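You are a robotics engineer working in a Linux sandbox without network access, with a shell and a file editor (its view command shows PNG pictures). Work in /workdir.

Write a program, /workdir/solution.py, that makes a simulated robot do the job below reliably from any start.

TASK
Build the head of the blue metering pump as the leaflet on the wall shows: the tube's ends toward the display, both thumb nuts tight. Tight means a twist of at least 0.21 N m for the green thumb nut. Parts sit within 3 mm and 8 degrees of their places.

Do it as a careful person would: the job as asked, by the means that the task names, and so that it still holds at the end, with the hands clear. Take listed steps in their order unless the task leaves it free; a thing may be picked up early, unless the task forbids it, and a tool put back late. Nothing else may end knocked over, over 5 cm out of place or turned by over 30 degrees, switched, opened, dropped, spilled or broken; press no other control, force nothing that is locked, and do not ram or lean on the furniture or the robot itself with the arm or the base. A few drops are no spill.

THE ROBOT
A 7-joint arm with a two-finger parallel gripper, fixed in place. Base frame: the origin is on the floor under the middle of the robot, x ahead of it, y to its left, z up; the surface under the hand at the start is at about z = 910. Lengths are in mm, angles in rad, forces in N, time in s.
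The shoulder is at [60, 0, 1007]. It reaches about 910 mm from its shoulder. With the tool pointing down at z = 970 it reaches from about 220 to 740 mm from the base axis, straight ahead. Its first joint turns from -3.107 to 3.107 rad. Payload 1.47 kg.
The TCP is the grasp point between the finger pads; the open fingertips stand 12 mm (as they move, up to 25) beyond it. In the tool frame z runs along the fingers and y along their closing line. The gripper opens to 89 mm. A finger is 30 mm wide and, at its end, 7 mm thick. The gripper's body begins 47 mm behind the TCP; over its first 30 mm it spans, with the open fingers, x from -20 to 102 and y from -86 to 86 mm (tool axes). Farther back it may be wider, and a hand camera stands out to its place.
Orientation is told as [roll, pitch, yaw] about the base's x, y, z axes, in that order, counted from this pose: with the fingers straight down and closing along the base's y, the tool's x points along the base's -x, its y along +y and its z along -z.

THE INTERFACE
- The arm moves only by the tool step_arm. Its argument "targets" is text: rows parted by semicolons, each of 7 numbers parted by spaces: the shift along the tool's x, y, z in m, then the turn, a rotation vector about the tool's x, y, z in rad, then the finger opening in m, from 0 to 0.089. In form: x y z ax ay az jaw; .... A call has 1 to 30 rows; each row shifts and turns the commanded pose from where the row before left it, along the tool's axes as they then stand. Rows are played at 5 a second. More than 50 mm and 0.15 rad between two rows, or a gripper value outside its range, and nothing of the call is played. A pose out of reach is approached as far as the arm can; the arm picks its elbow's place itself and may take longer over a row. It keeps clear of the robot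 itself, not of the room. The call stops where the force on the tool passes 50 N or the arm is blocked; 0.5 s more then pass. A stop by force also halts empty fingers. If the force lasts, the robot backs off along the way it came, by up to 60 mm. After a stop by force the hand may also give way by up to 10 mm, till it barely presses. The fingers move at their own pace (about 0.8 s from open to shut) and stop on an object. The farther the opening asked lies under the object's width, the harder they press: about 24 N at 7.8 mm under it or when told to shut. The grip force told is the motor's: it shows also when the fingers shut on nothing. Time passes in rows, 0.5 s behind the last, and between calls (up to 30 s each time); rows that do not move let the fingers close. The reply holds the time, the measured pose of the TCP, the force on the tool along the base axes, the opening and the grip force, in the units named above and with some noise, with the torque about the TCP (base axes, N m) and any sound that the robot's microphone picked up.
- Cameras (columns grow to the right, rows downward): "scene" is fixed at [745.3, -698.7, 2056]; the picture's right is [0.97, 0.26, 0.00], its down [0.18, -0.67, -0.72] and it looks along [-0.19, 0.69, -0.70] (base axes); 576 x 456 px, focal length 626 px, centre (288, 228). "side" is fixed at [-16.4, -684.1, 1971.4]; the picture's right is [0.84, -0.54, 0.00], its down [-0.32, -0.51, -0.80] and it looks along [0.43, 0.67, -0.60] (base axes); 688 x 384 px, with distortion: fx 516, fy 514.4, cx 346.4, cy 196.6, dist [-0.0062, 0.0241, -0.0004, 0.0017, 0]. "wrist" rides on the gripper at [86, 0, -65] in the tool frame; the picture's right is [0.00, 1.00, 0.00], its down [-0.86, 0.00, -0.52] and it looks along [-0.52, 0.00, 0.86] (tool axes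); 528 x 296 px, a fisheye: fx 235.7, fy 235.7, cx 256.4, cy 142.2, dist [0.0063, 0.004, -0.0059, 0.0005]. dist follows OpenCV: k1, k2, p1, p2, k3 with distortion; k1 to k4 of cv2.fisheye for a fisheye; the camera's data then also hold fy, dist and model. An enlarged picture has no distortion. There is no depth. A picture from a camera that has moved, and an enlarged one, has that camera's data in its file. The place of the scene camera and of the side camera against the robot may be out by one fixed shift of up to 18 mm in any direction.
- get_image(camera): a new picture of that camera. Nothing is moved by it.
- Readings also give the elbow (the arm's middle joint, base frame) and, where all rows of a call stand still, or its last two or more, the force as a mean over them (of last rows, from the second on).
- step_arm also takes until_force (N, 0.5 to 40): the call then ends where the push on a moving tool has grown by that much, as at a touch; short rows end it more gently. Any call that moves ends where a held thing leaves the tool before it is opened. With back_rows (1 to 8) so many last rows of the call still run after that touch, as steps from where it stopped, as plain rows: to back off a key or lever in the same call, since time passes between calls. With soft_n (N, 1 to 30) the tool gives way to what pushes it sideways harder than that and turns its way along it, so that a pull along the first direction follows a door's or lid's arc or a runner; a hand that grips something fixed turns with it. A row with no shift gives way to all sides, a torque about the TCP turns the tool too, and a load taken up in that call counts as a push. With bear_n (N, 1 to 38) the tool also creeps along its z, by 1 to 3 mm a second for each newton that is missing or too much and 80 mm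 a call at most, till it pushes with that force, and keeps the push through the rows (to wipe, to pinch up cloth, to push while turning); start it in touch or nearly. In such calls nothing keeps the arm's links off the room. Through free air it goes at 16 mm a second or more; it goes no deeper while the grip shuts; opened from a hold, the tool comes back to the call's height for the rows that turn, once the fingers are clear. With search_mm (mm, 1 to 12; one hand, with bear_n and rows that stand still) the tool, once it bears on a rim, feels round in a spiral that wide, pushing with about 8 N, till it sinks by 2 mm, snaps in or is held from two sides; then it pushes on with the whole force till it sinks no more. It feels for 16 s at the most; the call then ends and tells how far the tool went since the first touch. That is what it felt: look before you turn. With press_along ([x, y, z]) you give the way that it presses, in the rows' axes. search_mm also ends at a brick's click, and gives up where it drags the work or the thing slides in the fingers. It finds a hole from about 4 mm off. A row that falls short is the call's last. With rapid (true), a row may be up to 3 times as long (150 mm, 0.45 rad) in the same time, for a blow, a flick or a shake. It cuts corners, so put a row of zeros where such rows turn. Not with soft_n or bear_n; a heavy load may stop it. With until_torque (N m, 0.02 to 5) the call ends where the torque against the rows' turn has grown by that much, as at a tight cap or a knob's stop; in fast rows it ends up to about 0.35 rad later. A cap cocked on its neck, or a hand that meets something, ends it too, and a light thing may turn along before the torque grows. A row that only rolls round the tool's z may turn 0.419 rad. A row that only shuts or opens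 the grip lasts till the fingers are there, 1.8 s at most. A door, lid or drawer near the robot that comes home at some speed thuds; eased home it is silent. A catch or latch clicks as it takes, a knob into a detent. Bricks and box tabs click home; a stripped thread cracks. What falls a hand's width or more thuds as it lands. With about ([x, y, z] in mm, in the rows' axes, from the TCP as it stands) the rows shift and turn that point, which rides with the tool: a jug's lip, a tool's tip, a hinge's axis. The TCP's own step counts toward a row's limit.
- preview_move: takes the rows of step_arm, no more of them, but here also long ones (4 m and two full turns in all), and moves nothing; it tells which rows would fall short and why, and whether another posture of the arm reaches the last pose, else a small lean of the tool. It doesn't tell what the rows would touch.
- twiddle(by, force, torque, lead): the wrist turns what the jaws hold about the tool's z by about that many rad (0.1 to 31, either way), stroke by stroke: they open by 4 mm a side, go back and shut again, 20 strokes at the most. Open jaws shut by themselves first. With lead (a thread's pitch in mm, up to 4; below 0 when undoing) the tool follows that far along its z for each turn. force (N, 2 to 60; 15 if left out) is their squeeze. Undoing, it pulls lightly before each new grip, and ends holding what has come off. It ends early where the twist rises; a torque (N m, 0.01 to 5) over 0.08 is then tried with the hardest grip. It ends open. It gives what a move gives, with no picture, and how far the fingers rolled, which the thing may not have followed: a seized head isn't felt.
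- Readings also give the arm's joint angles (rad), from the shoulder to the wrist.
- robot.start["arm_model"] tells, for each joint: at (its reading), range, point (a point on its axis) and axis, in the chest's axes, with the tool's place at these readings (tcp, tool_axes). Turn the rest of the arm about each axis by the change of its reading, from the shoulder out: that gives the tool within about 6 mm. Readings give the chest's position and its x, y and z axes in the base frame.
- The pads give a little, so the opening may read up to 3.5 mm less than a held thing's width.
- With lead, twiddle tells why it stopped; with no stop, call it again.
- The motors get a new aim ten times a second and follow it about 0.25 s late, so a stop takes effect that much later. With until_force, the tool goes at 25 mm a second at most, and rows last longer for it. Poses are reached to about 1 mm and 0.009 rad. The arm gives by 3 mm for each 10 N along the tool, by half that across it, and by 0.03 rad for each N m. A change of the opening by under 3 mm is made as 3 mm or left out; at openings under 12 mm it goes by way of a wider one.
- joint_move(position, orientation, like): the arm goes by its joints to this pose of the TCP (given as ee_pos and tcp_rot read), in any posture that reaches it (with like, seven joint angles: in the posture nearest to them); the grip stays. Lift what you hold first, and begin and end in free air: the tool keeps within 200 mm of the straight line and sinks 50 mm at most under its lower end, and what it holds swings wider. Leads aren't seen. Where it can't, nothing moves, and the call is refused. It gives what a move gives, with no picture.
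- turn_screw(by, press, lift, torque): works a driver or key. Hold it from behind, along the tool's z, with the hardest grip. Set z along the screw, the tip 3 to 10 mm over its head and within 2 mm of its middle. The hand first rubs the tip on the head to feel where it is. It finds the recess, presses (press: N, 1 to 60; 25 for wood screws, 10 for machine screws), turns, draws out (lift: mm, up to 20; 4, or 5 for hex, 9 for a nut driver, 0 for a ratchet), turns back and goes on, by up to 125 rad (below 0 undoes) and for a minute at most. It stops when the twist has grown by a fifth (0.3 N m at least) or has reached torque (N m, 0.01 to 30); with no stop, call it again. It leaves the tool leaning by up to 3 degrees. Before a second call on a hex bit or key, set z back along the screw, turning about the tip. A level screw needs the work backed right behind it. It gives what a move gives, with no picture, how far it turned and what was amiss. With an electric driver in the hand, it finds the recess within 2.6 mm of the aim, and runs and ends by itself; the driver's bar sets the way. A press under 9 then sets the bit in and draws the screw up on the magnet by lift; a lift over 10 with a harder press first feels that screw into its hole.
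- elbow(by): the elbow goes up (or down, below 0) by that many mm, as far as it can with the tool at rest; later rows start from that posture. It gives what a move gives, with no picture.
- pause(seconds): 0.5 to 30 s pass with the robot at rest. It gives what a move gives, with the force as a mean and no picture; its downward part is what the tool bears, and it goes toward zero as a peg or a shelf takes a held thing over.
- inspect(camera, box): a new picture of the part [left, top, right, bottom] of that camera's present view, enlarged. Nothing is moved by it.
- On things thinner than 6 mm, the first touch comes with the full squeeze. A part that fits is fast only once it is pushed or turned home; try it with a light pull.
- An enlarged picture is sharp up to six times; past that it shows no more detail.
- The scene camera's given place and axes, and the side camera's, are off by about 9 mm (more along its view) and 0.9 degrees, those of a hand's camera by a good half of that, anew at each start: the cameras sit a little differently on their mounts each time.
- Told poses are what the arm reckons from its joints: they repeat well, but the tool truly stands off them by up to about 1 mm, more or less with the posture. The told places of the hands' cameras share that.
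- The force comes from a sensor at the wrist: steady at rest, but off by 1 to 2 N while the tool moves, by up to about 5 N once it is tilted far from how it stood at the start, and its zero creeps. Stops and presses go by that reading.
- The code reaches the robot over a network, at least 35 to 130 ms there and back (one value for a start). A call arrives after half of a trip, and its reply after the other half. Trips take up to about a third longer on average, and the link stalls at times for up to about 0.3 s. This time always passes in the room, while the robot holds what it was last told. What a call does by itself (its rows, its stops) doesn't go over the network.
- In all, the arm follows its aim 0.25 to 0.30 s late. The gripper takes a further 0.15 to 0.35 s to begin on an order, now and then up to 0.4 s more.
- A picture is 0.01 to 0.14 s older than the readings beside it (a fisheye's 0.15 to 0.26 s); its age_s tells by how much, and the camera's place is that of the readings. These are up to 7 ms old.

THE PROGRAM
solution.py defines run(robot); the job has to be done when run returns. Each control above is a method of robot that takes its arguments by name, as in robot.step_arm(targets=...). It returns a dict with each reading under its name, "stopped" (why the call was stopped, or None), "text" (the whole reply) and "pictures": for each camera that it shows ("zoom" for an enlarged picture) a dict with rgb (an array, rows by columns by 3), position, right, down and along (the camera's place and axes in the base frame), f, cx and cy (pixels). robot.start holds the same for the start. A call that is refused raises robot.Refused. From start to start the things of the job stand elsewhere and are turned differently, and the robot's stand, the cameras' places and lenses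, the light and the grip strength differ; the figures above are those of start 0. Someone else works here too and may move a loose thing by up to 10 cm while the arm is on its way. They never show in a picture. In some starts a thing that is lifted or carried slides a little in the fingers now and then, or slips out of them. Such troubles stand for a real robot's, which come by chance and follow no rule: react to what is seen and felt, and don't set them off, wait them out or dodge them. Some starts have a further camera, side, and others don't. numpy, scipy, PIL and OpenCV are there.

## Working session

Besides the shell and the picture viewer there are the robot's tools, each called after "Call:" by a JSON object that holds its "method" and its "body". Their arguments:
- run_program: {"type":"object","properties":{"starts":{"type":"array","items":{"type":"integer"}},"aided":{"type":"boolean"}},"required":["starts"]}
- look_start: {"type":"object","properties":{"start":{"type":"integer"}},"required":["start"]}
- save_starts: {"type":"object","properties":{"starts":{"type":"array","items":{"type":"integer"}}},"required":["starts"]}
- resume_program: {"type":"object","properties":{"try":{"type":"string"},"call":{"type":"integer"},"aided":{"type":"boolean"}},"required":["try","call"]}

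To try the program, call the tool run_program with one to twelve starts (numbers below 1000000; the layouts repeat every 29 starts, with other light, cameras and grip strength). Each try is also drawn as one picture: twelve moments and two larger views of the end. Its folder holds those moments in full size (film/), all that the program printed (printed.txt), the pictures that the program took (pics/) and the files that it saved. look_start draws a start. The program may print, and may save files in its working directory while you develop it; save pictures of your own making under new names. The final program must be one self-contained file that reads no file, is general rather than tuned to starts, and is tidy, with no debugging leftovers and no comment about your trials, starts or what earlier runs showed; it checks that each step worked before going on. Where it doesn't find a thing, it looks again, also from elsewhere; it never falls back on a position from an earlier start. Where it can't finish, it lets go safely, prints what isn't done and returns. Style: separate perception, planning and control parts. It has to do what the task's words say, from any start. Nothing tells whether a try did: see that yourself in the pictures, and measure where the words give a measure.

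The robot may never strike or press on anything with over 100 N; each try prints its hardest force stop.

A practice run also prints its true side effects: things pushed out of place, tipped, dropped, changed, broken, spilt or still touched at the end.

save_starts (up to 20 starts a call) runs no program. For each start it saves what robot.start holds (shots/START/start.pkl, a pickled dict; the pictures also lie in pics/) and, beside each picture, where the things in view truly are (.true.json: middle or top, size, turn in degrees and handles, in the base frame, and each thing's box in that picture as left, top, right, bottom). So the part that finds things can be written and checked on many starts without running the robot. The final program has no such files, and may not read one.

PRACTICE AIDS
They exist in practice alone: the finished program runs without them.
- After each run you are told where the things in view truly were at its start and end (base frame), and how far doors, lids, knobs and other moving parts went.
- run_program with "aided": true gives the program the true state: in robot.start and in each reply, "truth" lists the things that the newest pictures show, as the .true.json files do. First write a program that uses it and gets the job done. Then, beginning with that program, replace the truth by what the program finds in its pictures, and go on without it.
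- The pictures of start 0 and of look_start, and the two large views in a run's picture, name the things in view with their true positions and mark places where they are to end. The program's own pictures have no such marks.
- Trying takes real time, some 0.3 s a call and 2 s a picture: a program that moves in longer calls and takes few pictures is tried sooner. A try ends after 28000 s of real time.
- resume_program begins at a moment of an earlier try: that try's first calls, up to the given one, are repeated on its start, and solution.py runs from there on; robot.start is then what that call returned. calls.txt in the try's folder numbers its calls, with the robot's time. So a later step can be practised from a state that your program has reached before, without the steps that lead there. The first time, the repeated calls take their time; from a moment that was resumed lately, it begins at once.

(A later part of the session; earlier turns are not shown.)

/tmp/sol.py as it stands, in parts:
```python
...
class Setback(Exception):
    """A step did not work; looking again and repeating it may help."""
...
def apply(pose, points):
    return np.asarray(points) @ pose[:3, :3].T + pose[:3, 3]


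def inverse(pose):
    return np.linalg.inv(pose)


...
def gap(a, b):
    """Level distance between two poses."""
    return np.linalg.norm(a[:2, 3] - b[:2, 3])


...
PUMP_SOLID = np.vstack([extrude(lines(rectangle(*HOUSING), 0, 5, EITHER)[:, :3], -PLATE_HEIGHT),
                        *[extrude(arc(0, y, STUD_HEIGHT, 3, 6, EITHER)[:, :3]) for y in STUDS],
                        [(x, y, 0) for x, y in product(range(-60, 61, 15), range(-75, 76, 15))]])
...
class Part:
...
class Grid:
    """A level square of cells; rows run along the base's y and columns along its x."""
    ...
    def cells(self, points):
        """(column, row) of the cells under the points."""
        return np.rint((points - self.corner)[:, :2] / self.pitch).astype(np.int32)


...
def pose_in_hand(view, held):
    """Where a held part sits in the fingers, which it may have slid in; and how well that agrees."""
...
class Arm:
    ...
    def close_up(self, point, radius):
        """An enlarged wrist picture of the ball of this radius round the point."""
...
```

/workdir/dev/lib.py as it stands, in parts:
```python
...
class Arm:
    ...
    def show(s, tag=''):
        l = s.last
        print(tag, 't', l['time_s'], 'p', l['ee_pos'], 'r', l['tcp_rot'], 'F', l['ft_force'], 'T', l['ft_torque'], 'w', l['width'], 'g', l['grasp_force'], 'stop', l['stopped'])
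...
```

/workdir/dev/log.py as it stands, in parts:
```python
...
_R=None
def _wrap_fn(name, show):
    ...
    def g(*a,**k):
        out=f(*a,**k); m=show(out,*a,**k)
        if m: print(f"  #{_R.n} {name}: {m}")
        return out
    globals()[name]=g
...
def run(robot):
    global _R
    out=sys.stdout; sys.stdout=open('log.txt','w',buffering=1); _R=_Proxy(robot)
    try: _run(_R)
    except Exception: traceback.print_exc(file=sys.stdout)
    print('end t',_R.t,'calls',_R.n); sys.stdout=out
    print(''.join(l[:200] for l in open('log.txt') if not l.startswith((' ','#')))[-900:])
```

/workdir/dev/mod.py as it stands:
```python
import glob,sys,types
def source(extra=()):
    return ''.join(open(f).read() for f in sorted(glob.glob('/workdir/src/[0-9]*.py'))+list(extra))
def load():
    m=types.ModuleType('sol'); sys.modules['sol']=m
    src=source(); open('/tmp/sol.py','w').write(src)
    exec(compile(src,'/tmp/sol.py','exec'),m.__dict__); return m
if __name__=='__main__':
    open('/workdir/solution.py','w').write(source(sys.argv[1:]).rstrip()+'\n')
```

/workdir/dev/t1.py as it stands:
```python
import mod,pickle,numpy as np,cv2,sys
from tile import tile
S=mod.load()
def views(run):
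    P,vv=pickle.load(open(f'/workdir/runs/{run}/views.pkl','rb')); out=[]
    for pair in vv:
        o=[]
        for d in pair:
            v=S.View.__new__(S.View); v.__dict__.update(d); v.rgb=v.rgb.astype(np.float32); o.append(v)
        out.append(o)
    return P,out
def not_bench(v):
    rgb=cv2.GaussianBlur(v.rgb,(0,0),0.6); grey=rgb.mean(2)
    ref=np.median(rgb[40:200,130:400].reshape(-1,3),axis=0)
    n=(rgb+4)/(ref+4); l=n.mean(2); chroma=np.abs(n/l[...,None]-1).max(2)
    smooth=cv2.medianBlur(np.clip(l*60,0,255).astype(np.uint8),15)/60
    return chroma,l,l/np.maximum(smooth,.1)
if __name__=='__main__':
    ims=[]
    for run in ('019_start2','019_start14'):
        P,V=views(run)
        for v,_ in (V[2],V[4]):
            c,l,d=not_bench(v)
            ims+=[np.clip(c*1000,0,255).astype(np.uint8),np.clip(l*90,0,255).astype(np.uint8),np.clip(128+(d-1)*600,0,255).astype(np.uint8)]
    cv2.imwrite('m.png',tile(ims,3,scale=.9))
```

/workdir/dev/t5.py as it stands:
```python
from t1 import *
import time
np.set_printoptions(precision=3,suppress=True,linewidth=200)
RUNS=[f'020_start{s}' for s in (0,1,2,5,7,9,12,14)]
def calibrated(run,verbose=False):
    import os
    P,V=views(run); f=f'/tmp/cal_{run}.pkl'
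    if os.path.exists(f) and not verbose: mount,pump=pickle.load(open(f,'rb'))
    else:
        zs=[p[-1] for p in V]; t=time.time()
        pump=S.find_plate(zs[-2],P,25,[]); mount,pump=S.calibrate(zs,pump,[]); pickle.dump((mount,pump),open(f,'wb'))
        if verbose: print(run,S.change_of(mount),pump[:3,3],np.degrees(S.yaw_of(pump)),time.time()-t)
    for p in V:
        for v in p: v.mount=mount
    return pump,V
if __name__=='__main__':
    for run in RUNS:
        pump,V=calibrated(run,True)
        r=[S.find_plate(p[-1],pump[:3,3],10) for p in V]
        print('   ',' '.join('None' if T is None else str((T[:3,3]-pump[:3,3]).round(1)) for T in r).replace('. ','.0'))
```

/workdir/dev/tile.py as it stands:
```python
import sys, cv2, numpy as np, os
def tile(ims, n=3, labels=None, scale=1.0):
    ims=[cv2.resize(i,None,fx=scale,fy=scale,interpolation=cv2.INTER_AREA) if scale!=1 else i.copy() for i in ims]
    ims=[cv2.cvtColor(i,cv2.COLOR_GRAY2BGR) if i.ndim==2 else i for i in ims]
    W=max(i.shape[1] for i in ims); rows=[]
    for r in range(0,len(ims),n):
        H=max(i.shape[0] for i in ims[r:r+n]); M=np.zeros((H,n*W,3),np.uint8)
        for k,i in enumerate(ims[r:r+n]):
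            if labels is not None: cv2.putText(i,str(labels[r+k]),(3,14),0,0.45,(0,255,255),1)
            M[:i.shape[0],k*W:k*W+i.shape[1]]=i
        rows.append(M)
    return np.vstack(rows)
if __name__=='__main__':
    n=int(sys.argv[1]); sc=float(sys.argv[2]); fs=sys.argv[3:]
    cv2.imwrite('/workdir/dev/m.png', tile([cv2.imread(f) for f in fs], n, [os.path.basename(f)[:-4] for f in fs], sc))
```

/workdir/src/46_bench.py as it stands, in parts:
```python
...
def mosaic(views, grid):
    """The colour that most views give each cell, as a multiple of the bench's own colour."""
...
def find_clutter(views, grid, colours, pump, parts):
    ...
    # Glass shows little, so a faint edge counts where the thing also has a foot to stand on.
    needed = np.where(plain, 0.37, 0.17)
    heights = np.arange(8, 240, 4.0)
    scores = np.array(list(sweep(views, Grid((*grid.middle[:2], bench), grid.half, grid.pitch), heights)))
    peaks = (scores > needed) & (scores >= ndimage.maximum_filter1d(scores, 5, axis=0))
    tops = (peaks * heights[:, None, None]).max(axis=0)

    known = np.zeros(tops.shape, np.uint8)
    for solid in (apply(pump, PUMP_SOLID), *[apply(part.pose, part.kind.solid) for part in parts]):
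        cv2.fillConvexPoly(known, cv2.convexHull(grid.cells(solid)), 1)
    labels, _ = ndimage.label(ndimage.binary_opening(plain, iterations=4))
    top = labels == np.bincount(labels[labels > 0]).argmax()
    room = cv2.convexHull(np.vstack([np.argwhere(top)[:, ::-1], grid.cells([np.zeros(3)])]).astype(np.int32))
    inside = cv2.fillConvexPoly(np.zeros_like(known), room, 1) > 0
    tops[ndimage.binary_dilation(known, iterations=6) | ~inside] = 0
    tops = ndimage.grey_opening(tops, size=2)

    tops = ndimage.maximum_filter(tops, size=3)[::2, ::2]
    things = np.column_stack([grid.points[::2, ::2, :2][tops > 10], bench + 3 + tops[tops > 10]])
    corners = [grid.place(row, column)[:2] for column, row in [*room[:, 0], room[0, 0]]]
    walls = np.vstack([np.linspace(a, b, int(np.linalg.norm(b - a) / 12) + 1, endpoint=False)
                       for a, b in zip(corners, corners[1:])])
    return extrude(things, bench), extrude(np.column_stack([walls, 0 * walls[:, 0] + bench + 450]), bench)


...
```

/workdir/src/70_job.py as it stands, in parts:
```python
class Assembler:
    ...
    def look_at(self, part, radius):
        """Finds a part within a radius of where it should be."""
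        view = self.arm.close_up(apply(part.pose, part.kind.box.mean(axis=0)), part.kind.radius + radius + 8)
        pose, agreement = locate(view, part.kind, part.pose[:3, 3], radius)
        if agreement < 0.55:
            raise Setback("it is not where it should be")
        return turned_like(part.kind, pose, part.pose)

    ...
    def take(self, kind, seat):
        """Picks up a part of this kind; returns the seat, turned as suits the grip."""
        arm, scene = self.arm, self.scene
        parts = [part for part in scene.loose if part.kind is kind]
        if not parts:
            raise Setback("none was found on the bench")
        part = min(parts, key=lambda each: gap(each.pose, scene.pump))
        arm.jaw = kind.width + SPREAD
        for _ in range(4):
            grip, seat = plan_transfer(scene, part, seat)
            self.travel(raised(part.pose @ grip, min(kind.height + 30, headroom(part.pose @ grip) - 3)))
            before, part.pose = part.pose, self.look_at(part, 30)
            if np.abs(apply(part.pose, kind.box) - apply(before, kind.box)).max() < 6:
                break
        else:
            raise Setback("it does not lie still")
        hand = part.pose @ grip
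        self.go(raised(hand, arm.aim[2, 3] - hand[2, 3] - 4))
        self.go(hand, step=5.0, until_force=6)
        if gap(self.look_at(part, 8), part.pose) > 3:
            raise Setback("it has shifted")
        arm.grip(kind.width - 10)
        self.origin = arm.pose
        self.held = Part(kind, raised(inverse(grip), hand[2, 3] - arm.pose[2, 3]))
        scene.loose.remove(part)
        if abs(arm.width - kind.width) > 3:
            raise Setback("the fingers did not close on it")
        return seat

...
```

View /workdir/dev/m.png

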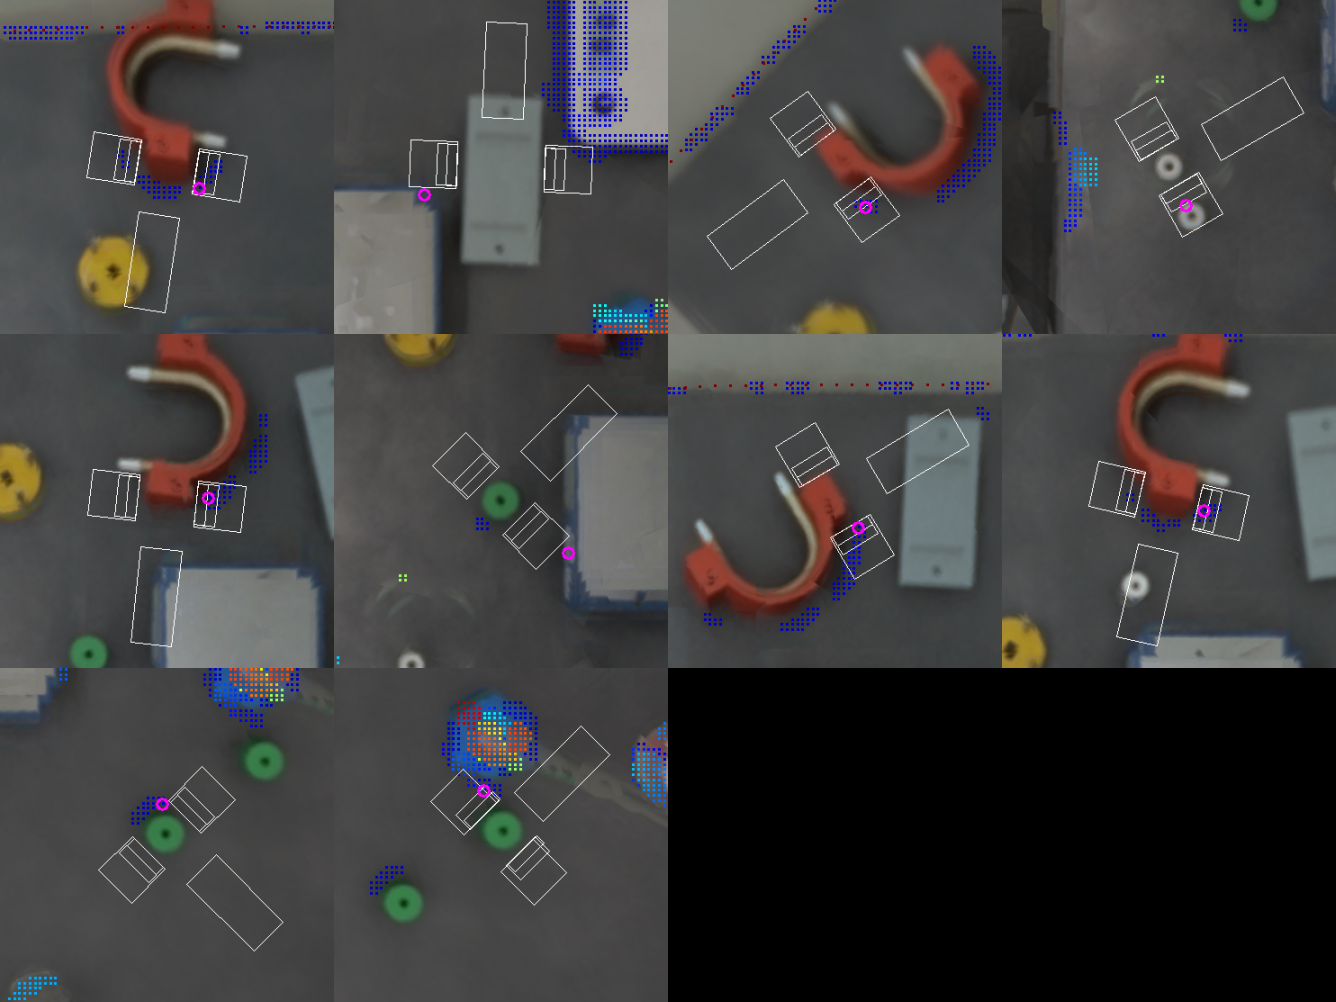

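```bash
cd /workdir && python3 - <<'EOF'
def sub(f,a,b):
    s=open(f).read(); assert s.count(a)==1,(f,a,s.count(a)); open(f,'w').write(s.replace(a,b))
sub('src/46_bench.py',"""    tops = ndimage.grey_opening(tops, size=2)
""","""    tops[(tops < 30) & (plain | ndimage.binary_dilation(known, iterations=14))] = 0     # shadows
    tops = ndimage.grey_opening(tops, size=2)
    patches, _ = ndimage.label(tops > 10, np.ones((3, 3)))
    tops[np.bincount(patches.ravel())[patches] < 12] = 0
""")
EOF
cd dev && python3 t9.py | grep -v "room  15.0" && cat > t11.py <<'EOF'
from t5 import *
ims=[]
for run in RUNS:
    pump,V=calibrated(run); W=[p[0] for p in V[:9]]
    pump,loose,th,walls=pickle.load(open(f'/tmp/scene_{run}.pkl','rb')); bench=pump[2,3]-68
    g=S.Grid((*pump[:2,3],bench+18),440,2.); C=S.mosaic(W,g)
    im=np.clip(C[...,::-1]*60,0,255).astype(np.uint8).copy()
    A=np.vstack([th,walls]); A=A[np.argsort(A[:,2])]; col=cv2.applyColorMap(np.clip(A[:,2]-bench,0,255).astype(np.uint8)[:,None],cv2.COLORMAP_JET)[:,0]
    for (c,r),k in zip(g.cells(A),col):
        if 0<=c<g.size and 0<=r<g.size: im[r:r+2,c:c+2]=k
    ims.append(im[::-1])
cv2.imwrite('m.png',tile([np.ascontiguousarray(i) for i in ims],4,scale=.85))
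EOF
python3 t11.py
```

```text
020_start0 9 12.11137080192566
   roller    lean  0.00 wind -2.35 head  366 room   9.3 | seat wind  0.61 | top 1082/3 1082/3  0.3s
   cover     lean -0.00 wind  1.01 head   75 room  13.3 | seat wind  1.08 | top 1086/4 1082/4  0.2s
   thumb nut lean  0.00 wind  0.43 head  389 room  14.5 | seat wind  0.17 | top 1082/3 1082/3  0.3s
   thumb nut lean -0.00 wind  2.48 head  399 room  14.4 | seat wind  0.24 | top 1082/3 1082/3  0.3s
020_start1 9 13.286898612976074
   roller    lean  0.15 wind -0.04 head  389 room  13.8 | seat wind  1.11 | top 1083/3 1083/3  0.3s
   roller    lean  0.00 wind  0.87 head  223 room   9.0 | seat wind  1.32 | top 1083/3 1083/3  0.2s
   thumb nut lean  0.00 wind -0.24 head   96 room  14.2 | seat wind  0.15 | top 1083/4 1083/4  0.3s
020_start2 9 11.859018564224243
   roller    lean -0.00 wind  2.52 head  293 room  14.2 | seat wind  0.86 | top 1083/3 1083/3  0.3s
   roller    lean  0.15 wind -0.25 head  325 room  13.4 | seat wind -2.01 | top 1083/3 1083/3  0.3s
020_start5 9 12.760647535324097
020_start7 9 12.638473987579346
   roller    lean -0.00 wind -1.03 head  414 room   5.1 | seat wind  0.49 | top 1083/3 1083/3  0.3s
   thumb nut lean  0.00 wind  2.46 head  348 room  13.4 | seat wind  0.08 | top 1083/3 1083/3  0.3s
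   thumb nut lean  0.15 wind -0.88 head  195 room   7.5 | seat wind -0.09 | top 1083/3 1083/3  0.5s
020_start9 9 12.035582065582275
   roller    lean  0.00 wind  2.63 head  376 room  14.8 | seat wind  0.80 | top 1083/3 1083/3  0.3s
   roller    lean -0.00 wind  0.29 head  404 room  14.6 | seat wind  1.36 | top 1083/3 1083/3  0.2s
020_start12 9 12.252651453018188
   roller    lean  0.00 wind  1.03 head  329 room  10.7 | seat wind  0.80 | top 1083/3 1083/3  0.3s
   thumb nut lean  0.15 wind -0.63 head  249 room  10.5 | seat wind -0.15 | top 1083/4 1083/3  0.5s
020_start14 9 12.027424812316895
   roller    lean  0.15 wind  0.38 head  352 room  13.0 | seat wind -1.79 | top 1083/3 1083/3  0.3s
   thumb nut lean  0.45 wind  0.79 head  214 room   9.1 | seat wind -0.10 | top 1083/4 1083/4  0.6s
```

View /workdir/dev/m.png

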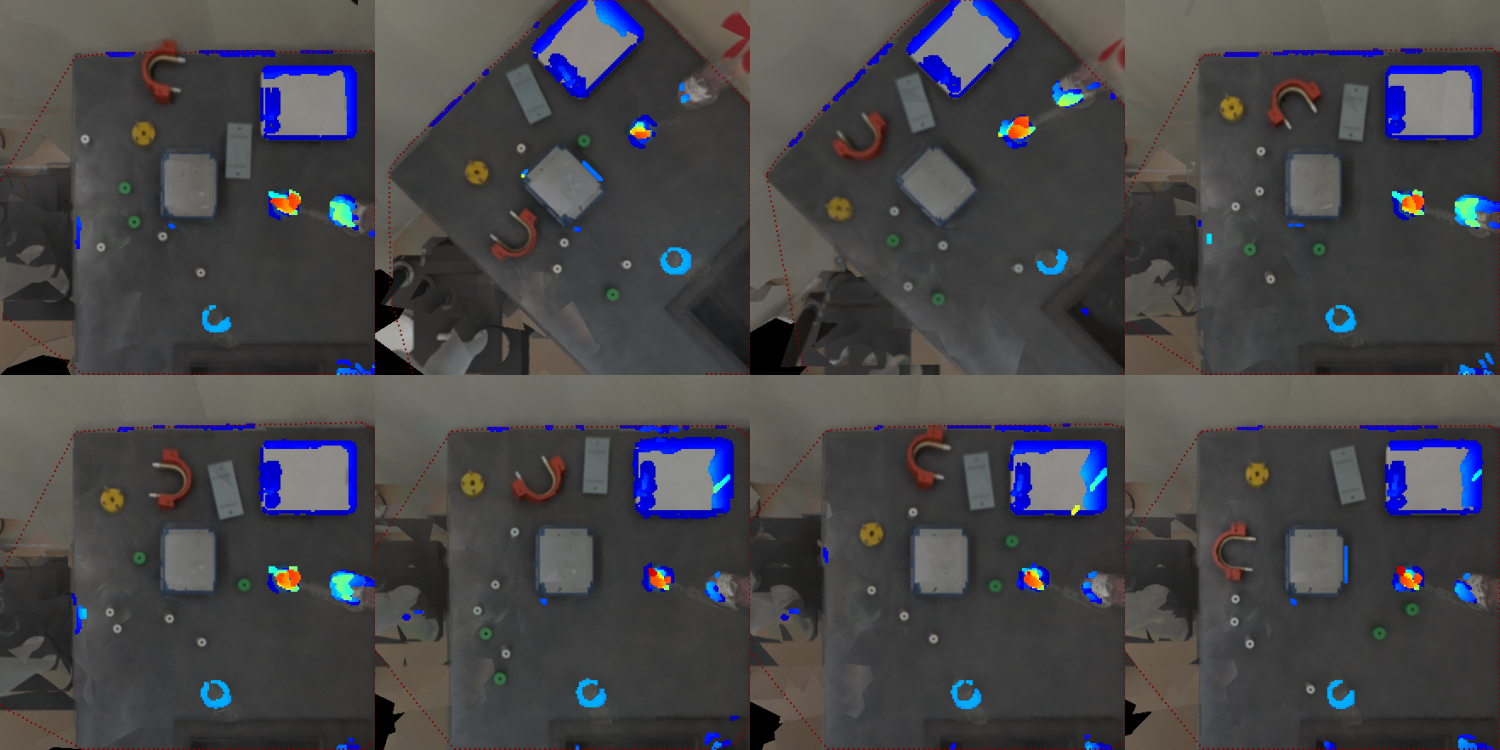

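```bash
cd /workdir && python3 - <<'EOF'
def sub(f,a,b):
    s=open(f).read(); assert s.count(a)==1,(f,a,s.count(a)); open(f,'w').write(s.replace(a,b))
sub('src/46_bench.py',"for solid in (apply(pump, PUMP_SOLID), *[","for solid in (apply(pump, 1.18 * PUMP_SOLID), *[")
EOF
python3 dev/mod.py dev/log.py
```

```text
(no output)
```

Call:
{"method": "run_program", "body": {"starts": [0]}}

```text
start 0: the program ran to its end; ended at 736 s after 275 calls; force stops 0; side effects: none; picture: runs/021_start0/film.png
truly, at the start (base frame, mm): yellow pump rotor middle [412.0, 350.0, 924.0], turned 43.0 degrees; pump roller middle [457.0, 104.0, 919.0], turned -21.0 degrees; pump roller middle [312.0, 78.0, 919.0], turned -62.0 degrees; pump roller middle [274.0, 333.0, 919.0], turned 169.0 degrees; pump roller middle [547.0, 19.0, 919.0], turned 140.0 degrees; red tube cassette middle [458.0, 492.0, 925.0], turned 81.0 degrees; clear pump cover middle [635.0, 305.0, 931.0], turned -92.0 degrees; green thumb nut middle [368.0, 218.0, 918.0], turned -67.0 degrees; green thumb nut middle [390.0, 138.0, 918.0], turned -67.0 degrees; dirty beaker middle [580.0, -90.0, 946.0], turned -30.0 degrees
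truly, at the end (base frame, mm): yellow pump rotor middle [516.0, 220.0, 992.0], turned 0.0 degrees; pump roller middle [537.0, 220.0, 997.0], turned -48.0 degrees; pump roller middle [493.0, 220.0, 997.0], turned -4.0 degrees; pump roller middle [515.0, 197.0, 997.0], turned -166.0 degrees; pump roller middle [516.0, 241.0, 997.0], turned -105.0 degrees; red tube cassette middle [516.0, 220.0, 993.0], turned -90.0 degrees; clear pump cover middle [516.0, 220.0, 1011.0], turned -90.0 degrees; green thumb nut middle [515.0, 167.0, 1022.0], turned -108.0 degrees; green thumb nut middle [515.0, 273.0, 1022.0], turned 162.0 degrees; metering pump middle [515.0, 220.0, 971.0], turned -90.0 degrees; cover rest middle [635.0, 305.0, 919.0], turned -92.0 degrees; medium measuring cylinder middle [750.0, 180.0, 1010.0], turned -90.0 degrees; kitchen scale tare button middle [714.0, 365.0, 929.0], slid to -0.0 (shut 0.0, open 2.0); leaflet middle [945.0, 335.0, 1285.0], turned -90.0 degrees; kitchen scale middle [800.0, 420.0, 919.0], turned -90.0 degrees; reagent bottle cap middle [900.0, 160.0, 1040.0], turned -98.0 degrees
truly, parts that move: kitchen scale tare button slides from 0 (shut) to 2 (open) mm: -0 at the start, -0 to -0 on the way, -0 at the end; top wide drawer slides from 0 (shut) to 420 (open) mm: 0 at the start, 0 to 0 on the way, 0 at the end; middle wide drawer slides from 0 (shut) to 420 (open) mm: 0 at the start, 0 to 0 on the way, 0 at the end
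cassette: stopped in row 11: the force on the tool changed by as much as was asked; the commanded pose now lies on the row's line, as far along as the tool got; looking again
cassette: it has shifted; looking again
The pump head is built.
end t 736.0 calls 275
```

```bash
cd /workdir && cut -c1-260 runs/021_start0/log.txt
```

```text
#0 t=0 survey  at [371.6 -123.2 1269.6 y-0.0 l-0.0] w=88.7
  #37 calibrate: mount=[-0.45  1.96 -3.82  0.2   0.03 -0.2 ]
  scene: pump [515.1 220.7 977.2 y-0.0 l-0.0] rotor[412.6 351.5 909.2 y42.0 l0.0]; roller[274.0 334.6 909.2 y-0.0 l0.0]; roller[457.2 105.1 909.2 y0.0 l-0.0]; roller[311.8 79.2 909.2 y-0.0 l-0.0]; roller[547.8 19.9 909.2 y0.0 l0.0]; cassette[458.7 491.7 909.3 
#37 t=38.9 install rotor at [493.7 209.3 1119.2 y-45.0 l-0.1] w=88.7
  #37 plan_transfer: hand=[412.6 351.5 933.0 y-78.0 l-0.0] wind=1.00 head=311 room=15.0 seat=[515.0 220.7 1001.0 y-120.0 l-0.0]
  #39 locate: rotor r30 off=[-0.37 -0.74  0.04] yaw=42.6 agree=0.93
  #42 locate: rotor r8 off=[-0.22  0.27  0.07] yaw=42.5 agree=0.84
#43 t=61.4 insert  at [412.5 350.9 934.1 y-77.3 l-0.1] w=53.9
  #45 pose_in_hand: rotor change=[ 0.05 -0.38  0.21 -0.08  0.29 -0.06] agree=0.87
  #45 plate change=[-0.16  0.04  0.06] 0.10 n=84 agree=1.00
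#51 t=74.2 confirm rotor at [515.7 220.8 1035.7 y-120.0 l-0.1] w=62.1
  #52 locate: rotor r8 off=[ 0.5   0.29 -0.04] yaw=89.9 agree=0.70
#52 t=74.2 install roller at [515.7 220.8 1035.7 y-120.0 l-0.1] w=62.1
  #52 plan_transfer: hand=[457.2 101.3 943.3 y-90.0 l8.6] wind=1.32 head=375 room=15.0 seat=[535.0 217.4 1021.3 y-120.1 l8.6]
  #54 locate: roller r30 off=[-0.23 -0.42  0.05] yaw=-0.0 agree=0.72
  #57 locate: roller r8 off=[0.11 0.28 0.05] yaw=-0.0 agree=0.81
#58 t=83.0 insert  at [456.5 100.8 943.4 y-90.0 l8.4] w=18.8
  #60 pose_in_hand: roller change=[-0.06 -0.41 -0.13  0.    0.12  0.01] agree=0.87
  #60 plate change=[ 0.13 -0.11  0.09] 0.00 n=122 agree=0.98
#66 t=94.9 confirm roller at [535.3 217.6 1070.4 y-120.0 l8.6] w=26.7
  #67 locate: roller r8 off=[-0.15  0.96  0.02] yaw=0.0 agree=0.90
#67 t=94.9 install roller at [535.3 217.6 1070.4 y-120.0 l8.6] w=26.7
  #67 plan_transfer: hand=[547.8 19.9 942.5 y150.0 l-0.0] wind=-0.56 head=310 room=15.0 seat=[515.1 242.6 1020.7 y-90.1 l0.0]
  #69 locate: roller r30 off=[-0.62  0.    0.01] yaw=0.0 agree=0.88
  #72 locate: roller r8 off=[ 0.35 -0.27  0.03] yaw=0.0 agree=0.68
#73 t=105.1 insert  at [546.9 20.0 942.6 y150.3 l-0.0] w=18.8
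  #75 pose_in_hand: roller change=[-1.63 -0.21 -0.09  0.01  0.01 -0.  ] agree=0.77
  #75 plate change=[ 0.12  0.15 -0.12] -0.04 n=122 agree=0.99
#81 t=119.9 confirm roller at [514.8 240.9 1068.1 y-90.2 l-0.2] w=26.7
  #82 locate: roller r8 off=[0.3  0.52 0.07] yaw=-0.0 agree=0.74
#82 t=119.9 install roller at [514.8 240.9 1068.1 y-90.2 l-0.2] w=26.7
  #82 plan_transfer: hand=[311.8 79.2 942.5 y180.0 l0.0] wind=-0.30 head=432 room=15.0 seat=[493.2 220.8 1020.5 y-120.2 l0.0]
  #84 locate: roller r30 off=[ 0.37 -0.15  0.06] yaw=0.0 agree=0.82
  #87 locate: roller r8 off=[0.36 0.37 0.06] yaw=-0.0 agree=0.89
#88 t=130.1 insert  at [312.3 78.7 942.8 y-179.9 l-0.0] w=18.8
  #90 pose_in_hand: roller change=[ 0.31 -0.29 -0.07  0.    0.12  0.  ] agree=0.76
  #90 plate change=[-0.05 -0.12  0.22] 0.09 n=112 agree=0.99
#96 t=143.2 confirm roller at [493.6 220.4 1068.0 y-120.3 l-0.1] w=27.3
  #97 locate: roller r8 off=[0.32 0.44 0.01] yaw=-0.0 agree=0.81
#97 t=143.2 install roller at [493.6 220.4 1068.0 y-120.3 l-0.1] w=27.3
  #97 plan_transfer: hand=[274.0 334.6 942.5 y-120.0 l-0.0] wind=0.05 head=374 room=15.0 seat=[515.1 198.6 1020.8 y-90.1 l0.0]
  #99 locate: roller r30 off=[ 0.29 -0.29  0.05] yaw=0.0 agree=0.81
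  #102 locate: roller r8 off=[-0.28 -0.12  0.06] yaw=0.0 agree=0.72
#103 t=152.1 insert  at [274.7 334.1 942.7 y-120.2 l0.0] w=18.3
  #105 pose_in_hand: roller change=[ 0.29  0.24 -0.04  0.01  0.03 -0.  ] agree=0.81
  #105 plate change=[0.22 0.02 0.1 ] -0.01 n=111 agree=1.00
#111 t=165.6 confirm roller at [515.2 199.2 1068.2 y-89.7 l0.1] w=26.7
  #112 locate: roller r8 off=[-0.56 -0.02  0.04] yaw=-0.0 agree=0.92
#112 t=165.6 install cassette at [515.2 199.2 1068.2 y-89.7 l0.1] w=26.7
  #112 plan_transfer: hand=[454.4 429.1 946.0 y81.5 l-0.0] wind=-2.55 head=208 room=15.0 seat=[510.2 283.1 1014.3 y-89.9 l0.0]
  #115 locate: cassette r30 off=[0.43 1.07 0.41] yaw=81.3 agree=1.00
  #117 t=179.1 step_arm {'until_force': 6} STOP=stopped in row 11: the force on the tool changed by as much as was asked; the commanded pose now lies on the row's line, as far along as the tool got [] pos=[455.7, 430.2, 963.5] w=45.5 F=[0.0, -0.6, 1.5] []
cassette: stopped in row 11: the force on the tool changed by as much as was asked; the commanded pose now lies on the row's line, as far along as the tool got; looking again
#117 t=179.1 let_go  at [455.7 430.2 963.5 y81.3 l0.2] w=45.5
#118 t=181.7 survey  at [414.8 385.1 1210.1 y81.4 l-0.0] w=45.5
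  #154 calibrate: mount=[-0.13  1.83 -3.96  0.16 -0.04 -0.21]
  scene: pump [514.9 220.7 977.7 y-0.1 l-0.0] cassette[372.5 468.9 909.7 y128.4 l0.0]; cover[634.5 305.1 927.7 y87.7 l0.0]; thumb nut[367.5 219.1 909.7 y-0.0 l-0.0]; thumb nut[389.7 138.7 909.7 y0.0 l-0.0] 13307
#154 t=217.7 install cassette at [492.5 209.3 1123.9 y-44.9 l0.1] w=88.4
  #154 plan_transfer: hand=[415.2 423.0 946.5 y128.4 l0.0] wind=-1.77 head=244 room=15.0 seat=[510.0 283.2 1014.4 y-90.1 l-0.0]
  #157 locate: cassette r30 off=[-0.06  0.16 -0.15] yaw=128.1 agree=1.00
  #160 locate: cassette r8 off=[3.07 2.84 0.04] yaw=123.8 agree=0.56
cassette: it has shifted; looking again
#160 t=244.1 let_go  at [415.5 423.6 945.3 y128.0 l0.1] w=45.5
#161 t=246.6 survey  at [396.1 399.8 1209.5 y128.0 l0.1] w=45.5
  #197 calibrate: mount=[-0.2   1.93 -3.88  0.18  0.   -0.2 ]
  scene: pump [515.1 220.7 977.4 y-0.0 l-0.0] cassette[372.7 469.5 909.4 y128.1 l0.0]; cover[634.6 305.8 927.5 y87.9 l0.0]; thumb nut[368.1 218.6 909.4 y0.0 l0.0]; thumb nut[390.3 138.6 909.4 y0.0 l0.0] 12608
#197 t=281.1 install cassette at [492.4 209.1 1123.7 y-45.4 l0.1] w=88.7
  #197 plan_transfer: hand=[415.2 423.4 946.2 y128.1 l0.0] wind=-1.78 head=244 room=15.0 seat=[510.1 283.2 1014.2 y-90.0 l-0.0]
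  #200 locate: cassette r30 off=[-0.5  -0.02  0.04] yaw=128.2 agree=0.98
  #203 locate: cassette r8 off=[ 0.16  0.16 -0.08] yaw=127.9 agree=0.84
#204 t=308.9 insert  at [415.1 423.5 946.8 y128.1 l-0.3] w=33.9
  #206 pose_in_hand: cassette change=[-0.6   0.22 -0.1   0.01  0.23  0.03] agree=0.72
  #206 plate change=[ 0.12  0.22 -0.  ] 0.16 n=57 agree=1.00
  #210 t=323.0 step_arm {'until_force': 4} STOP=stopped in row 17: the force on the tool changed by as much as was asked; the commanded pose now lies on the row's line, as far along as the tool got [] pos=[509.8, 282.8, 1039.2] w=33.9 F=[-0.1, -0.2, 1.0] []
  #211 t=329.9 step_arm {'bear_n': 6, 'search_mm': 4} STOP=stopped in row 2: it sank and bears again, or is held from two sides; the commanded pose is now the measured one [] pos=[509.9, 281.6, 1014.8] w=33.9 F=[0.5, -1.5, 1.2] []
#214 t=333.4 confirm cassette at [510.2 281.8 1087.0 y-90.4 l3.2] w=41.5
  #215 locate: cassette r8 off=[-0.04  0.67 -0.36] yaw=-90.3 agree=0.88
#215 t=333.4 install cover at [510.2 281.8 1087.0 y-90.4 l3.2] w=41.5
  #215 plan_transfer: hand=[635.5 329.8 946.5 y-92.1 l-0.0] wind=1.01 head=73 room=14.9 seat=[515.2 244.9 1026.4 y-89.9 l-0.0]
  #215 plan_route: top=1087 n=4
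  #217 locate: cover r30 off=[-0.12 -0.68 -0.38] yaw=87.7 agree=1.00
  #220 locate: cover r8 off=[ 0.21  2.89 -0.33] yaw=87.7 agree=0.93
#221 t=341.8 insert  at [635.9 328.9 946.5 y-92.4 l-0.1] w=56.0
  #221 plan_route: top=1082 n=4
  #223 pose_in_hand: cover change=[ 0.33  0.13 -0.35  0.01  0.22 -0.13] agree=0.94
  #223 plate change=[ 0.12 -0.42  0.  ] 0.09 n=28 agree=1.00
#229 t=354.7 confirm cover at [515.9 244.7 1072.9 y-89.7 l0.0] w=64.1
  #230 locate: cover r8 off=[ 0.25 -0.21 -0.14] yaw=90.1 agree=0.86
#230 t=354.7 install thumb nut at [515.9 244.7 1072.9 y-89.7 l0.0] w=64.1
  #230 plan_transfer: hand=[368.1 218.6 938.6 y-120.0 l0.0] wind=0.43 head=388 room=14.1 seat=[515.6 167.5 1042.6 y-149.8 l-0.0]
  #232 locate: thumb nut r30 off=[-0.01  1.05  0.08] yaw=0.0 agree=0.78
  #235 locate: thumb nut r8 off=[0.25 0.12 0.01] yaw=0.0 agree=0.65
#236 t=363.0 insert  at [368.0 220.1 938.5 y-119.6 l-0.2] w=27.5
  #238 pose_in_hand: thumb nut change=[ 1.13 -0.54 -0.09  0.    0.23  0.  ] agree=0.90
  #238 plate change=[-0.09 -0.    0.  ] 0.03 n=34 agree=1.00
  #242 t=372.6 step_arm {'until_force': 4} STOP=stopped in row 9: the force on the tool changed by as much as was asked; the commanded pose now lies on the row's line, as far along as the tool got [] pos=[516.8, 167.6, 1058.7] w=27.5 F=[-0.8, -0.4, 0.3] []
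  #243 t=378.3 step_arm {'bear_n': 6, 'search_mm': 4} STOP=stopped in row 2: it sank and bears again, or is held from two sides; the commanded pose is now the measured one [] pos=[516.2, 167.7, 1047.8] w=27.5 F=[0.0, -0.1, 0.1] []
#246 t=381.5 confirm thumb nut at [515.7 167.2 1083.4 y-149.2 l0.8] w=36.5
  #247 locate: thumb nut r8 off=[0.4  0.65 0.05] yaw=0.0 agree=0.74
#247 t=381.5 tighten thumb nut at [515.7 167.2 1083.4 y-149.2 l0.8] w=36.5
  #250 t=448.1 twiddle {'by': 25, 'lead': 1.0, 'torque': 0.3} STOP=None [] pos=[514.9, 166.6, 1047.8] w=42.0 F=[0.0, -0.6, 1.0] ['fingers rolled: 18.326']
  #251 t=509.1 twiddle {'by': 25, 'lead': 1.0, 'torque': 0.3} STOP=None [] pos=[514.9, 167.0, 1045.4] w=42.0 F=[-0.3, -0.8, 1.0] ['fingers rolled: 15.708']
  #252 t=543.2 twiddle {'by': 25, 'lead': 1.0, 'torque': 0.3} STOP=the twist at the wrist rose to the torque asked for [] pos=[514.8, 166.7, 1045.0] w=42.3 F=[-0.1, -0.7, 0.7] ['fingers rolled: 3.63']
#253 t=544.4 install thumb nut at [514.6 166.6 1084.9 y-122.5 l0.7] w=42.3
  #253 plan_transfer: hand=[390.3 138.6 938.6 y-15.0 l0.0] wind=2.48 head=398 room=13.6 seat=[515.0 273.5 1042.6 y-134.7 l-0.0]
  #255 locate: thumb nut r30 off=[-0.78 -0.39  0.08] yaw=-0.0 agree=0.72
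  #258 locate: thumb nut r8 off=[-0.21  0.45  0.05] yaw=-0.0 agree=0.71
#259 t=554.8 insert  at [389.4 138.3 938.8 y-14.9 l0.1] w=27.5
  #261 pose_in_hand: thumb nut change=[-0.13 -0.39 -0.17 -0.02  0.28  0.  ] agree=0.85
  #261 plate change=[ 0.13 -0.2   0.  ] -0.10 n=61 agree=1.00
  #265 t=567.3 step_arm {'until_force': 4} STOP=stopped in row 12: the force on the tool changed by as much as was asked; the commanded pose now lies on the row's line, as far along as the tool got [] pos=[515.2, 273.4, 1048.5] w=27.5 F=[-0.2, -0.1, 0.9] []
#267 t=569.6 confirm thumb nut at [515.5 273.0 1085.3 y-135.2 l-0.4] w=36.5
  #268 locate: thumb nut r8 off=[ 0.57  1.4  -0.04] yaw=0.0 agree=0.67
#268 t=569.6 tighten thumb nut at [515.5 273.0 1085.3 y-135.2 l-0.4] w=36.5
  #271 t=637.0 twiddle {'by': 25, 'lead': 1.0, 'torque': 0.3} STOP=None [] pos=[515.0, 273.5, 1045.7] w=41.5 F=[-0.3, -0.1, 0.2] ['fingers rolled: 18.326']
  #272 t=698.1 twiddle {'by': 25, 'lead': 1.0, 'torque': 0.3} STOP=None [] pos=[514.9, 273.4, 1042.4] w=41.2 F=[0.1, -0.1, 0.2] ['fingers rolled: 15.708']
  #273 t=732.9 twiddle {'by': 25, 'lead': 1.0, 'torque': 0.3} STOP=the twist at the wrist rose to the torque asked for [] pos=[514.9, 273.7, 1041.4] w=41.2 F=[-0.1, -0.5, 0.2] ['fingers rolled: 3.63']
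The pump head is built.
#274 t=734.0 let_go  at [514.6 274.0 1081.4 y-94.3 l-0.2] w=41.2
end t 736.0 calls 275
```

View /workdir/runs/021_start0/film.png

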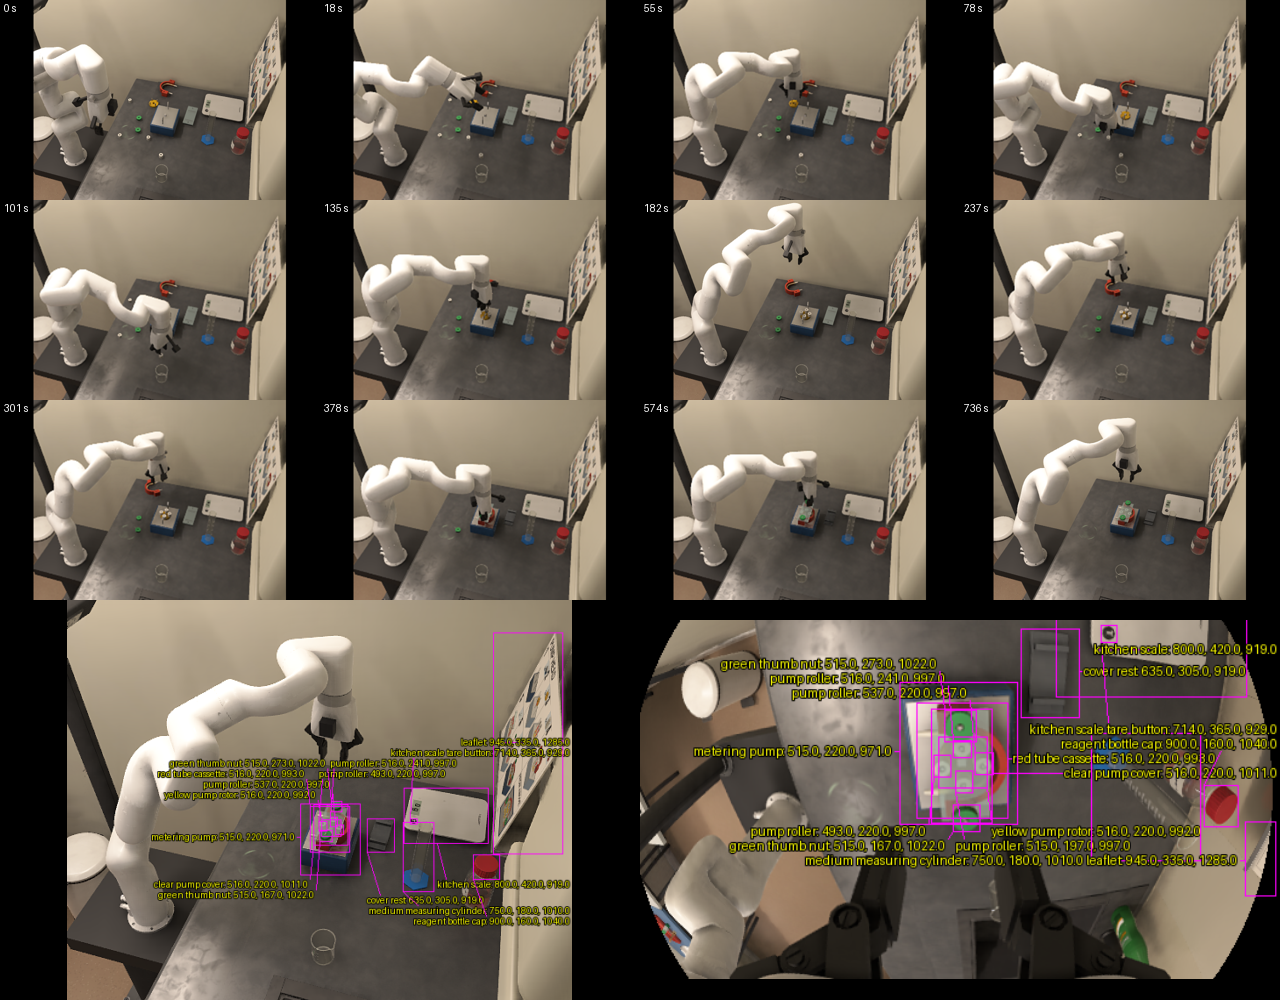

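```bash
cd /workdir && ls runs/021_start0/pics | sed -n '1,8p;60,80p' && cat runs/021_start0/pics/075_*.json && python3 - <<'EOF'
def sub(f,a,b):
    s=open(f).read(); assert s.count(a)==1,(f,a,s.count(a)); open(f,'w').write(s.replace(a,b))
sub('/workdir/src/70_job.py',"""        if gap(self.look_at(part, 8), part.pose) > 3:
            raise Setback("it has shifted")
""","""        view = arm.close_up(apply(part.pose, kind.box.mean(axis=0)), kind.radius + 15)
        sitting, agreement = pose_in_hand(view, Part(kind, inverse(arm.pose) @ part.pose))
        if agreement < 0.45:
            raise Setback("it is not between the fingers")
""")
s=open('/workdir/dev/log.py').read()
s=s.replace("""        out=f(*a,**k); m=show(out,*a,**k)
""","""        out=f(*a,**k); m=show(out,*a,**k)
        if m and name in ('locate','pose_in_hand'): _rec(name,a[0],[(x.kind.name,x.pose) if isinstance(x,Part) else x.name if isinstance(x,Kind) else x for x in a[1:]],out)
""").replace("_R=None\n","""_R=None; _recs=[]
def _rec(name,v,args,out):
    _recs.append((_R.n,name,dict(v.__dict__,rgb=cv2.imencode('.png',v.rgb.astype(np.uint8))[1]),args,out))
""").replace("    print('end t'","    pickle.dump(_recs,open('recs.pkl','wb'))\n    print('end t'")
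open('/workdir/dev/log.py','w').write(s)
EOF
python3 dev/mod.py dev/log.py; python3 dev/tile.py 3 0.8 runs/021_start0/pics/{060,075,090,160,238,261}_*.png
```

```text
000_scene.json
000_scene.png
000_side.json
000_side.png
000_wrist.json
000_wrist.png
001_scene.json
001_scene.png
062_zoom.png
065_zoom.json
065_zoom.png
068_zoom.json
068_zoom.png
072_zoom.json
072_zoom.png
081_zoom.json
081_zoom.png
083_zoom.json
083_zoom.png
087_zoom.json
087_zoom.png
091_zoom.json
091_zoom.png
099_zoom.json
099_zoom.png
102_zoom.json
102_zoom.png
105_zoom.json
105_zoom.pngcat: 'runs/021_start0/pics/075_*.json': No such file or directory
[ WARN:0@0.005] global loadsave.cpp:275 findDecoder imread_('runs/021_start0/pics/060_*.png'): can't open/read file: check file path/integrity
[ WARN:0@0.005] global loadsave.cpp:275 findDecoder imread_('runs/021_start0/pics/075_*.png'): can't open/read file: check file path/integrity
[ WARN:0@0.005] global loadsave.cpp:275 findDecoder imread_('runs/021_start0/pics/090_*.png'): can't open/read file: check file path/integrity
[ WARN:0@0.013] global loadsave.cpp:275 findDecoder imread_('runs/021_start0/pics/238_*.png'): can't open/read file: check file path/integrity
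[ WARN:0@0.013] global loadsave.cpp:275 findDecoder imread_('runs/021_start0/pics/261_*.png'): can't open/read file: check file path/integrity
Traceback (most recent call last):
  File "/workdir/dev/tile.py", line 15, in <module>
    cv2.imwrite('/workdir/dev/m.png', tile([cv2.imread(f) for f in fs], n, [os.path.basename(f)[:-4] for f in fs], sc))
                                      ~~~~^^^^^^^^^^^^^^^^^^^^^^^^^^^^^^^^^^^^^^^^^^^^^^^^^^^^^^^^^^^^^^^^^^^^^^^^^^^^
  File "/workdir/dev/tile.py", line 3, in tile
    ims=[cv2.resize(i,None,fx=scale,fy=scale,interpolation=cv2.INTER_AREA) if scale!=1 else i.copy() for i in ims]
         ~~~~~~~~~~^^^^^^^^^^^^^^^^^^^^^^^^^^^^^^^^^^^^^^^^^^^^^^^^^^^^^^^
cv2.error: OpenCV(4.12.0) /io/opencv/modules/imgproc/src/resize.cpp:4208: error: (-215:Assertion failed) !ssize.empty() in function 'resize'
```

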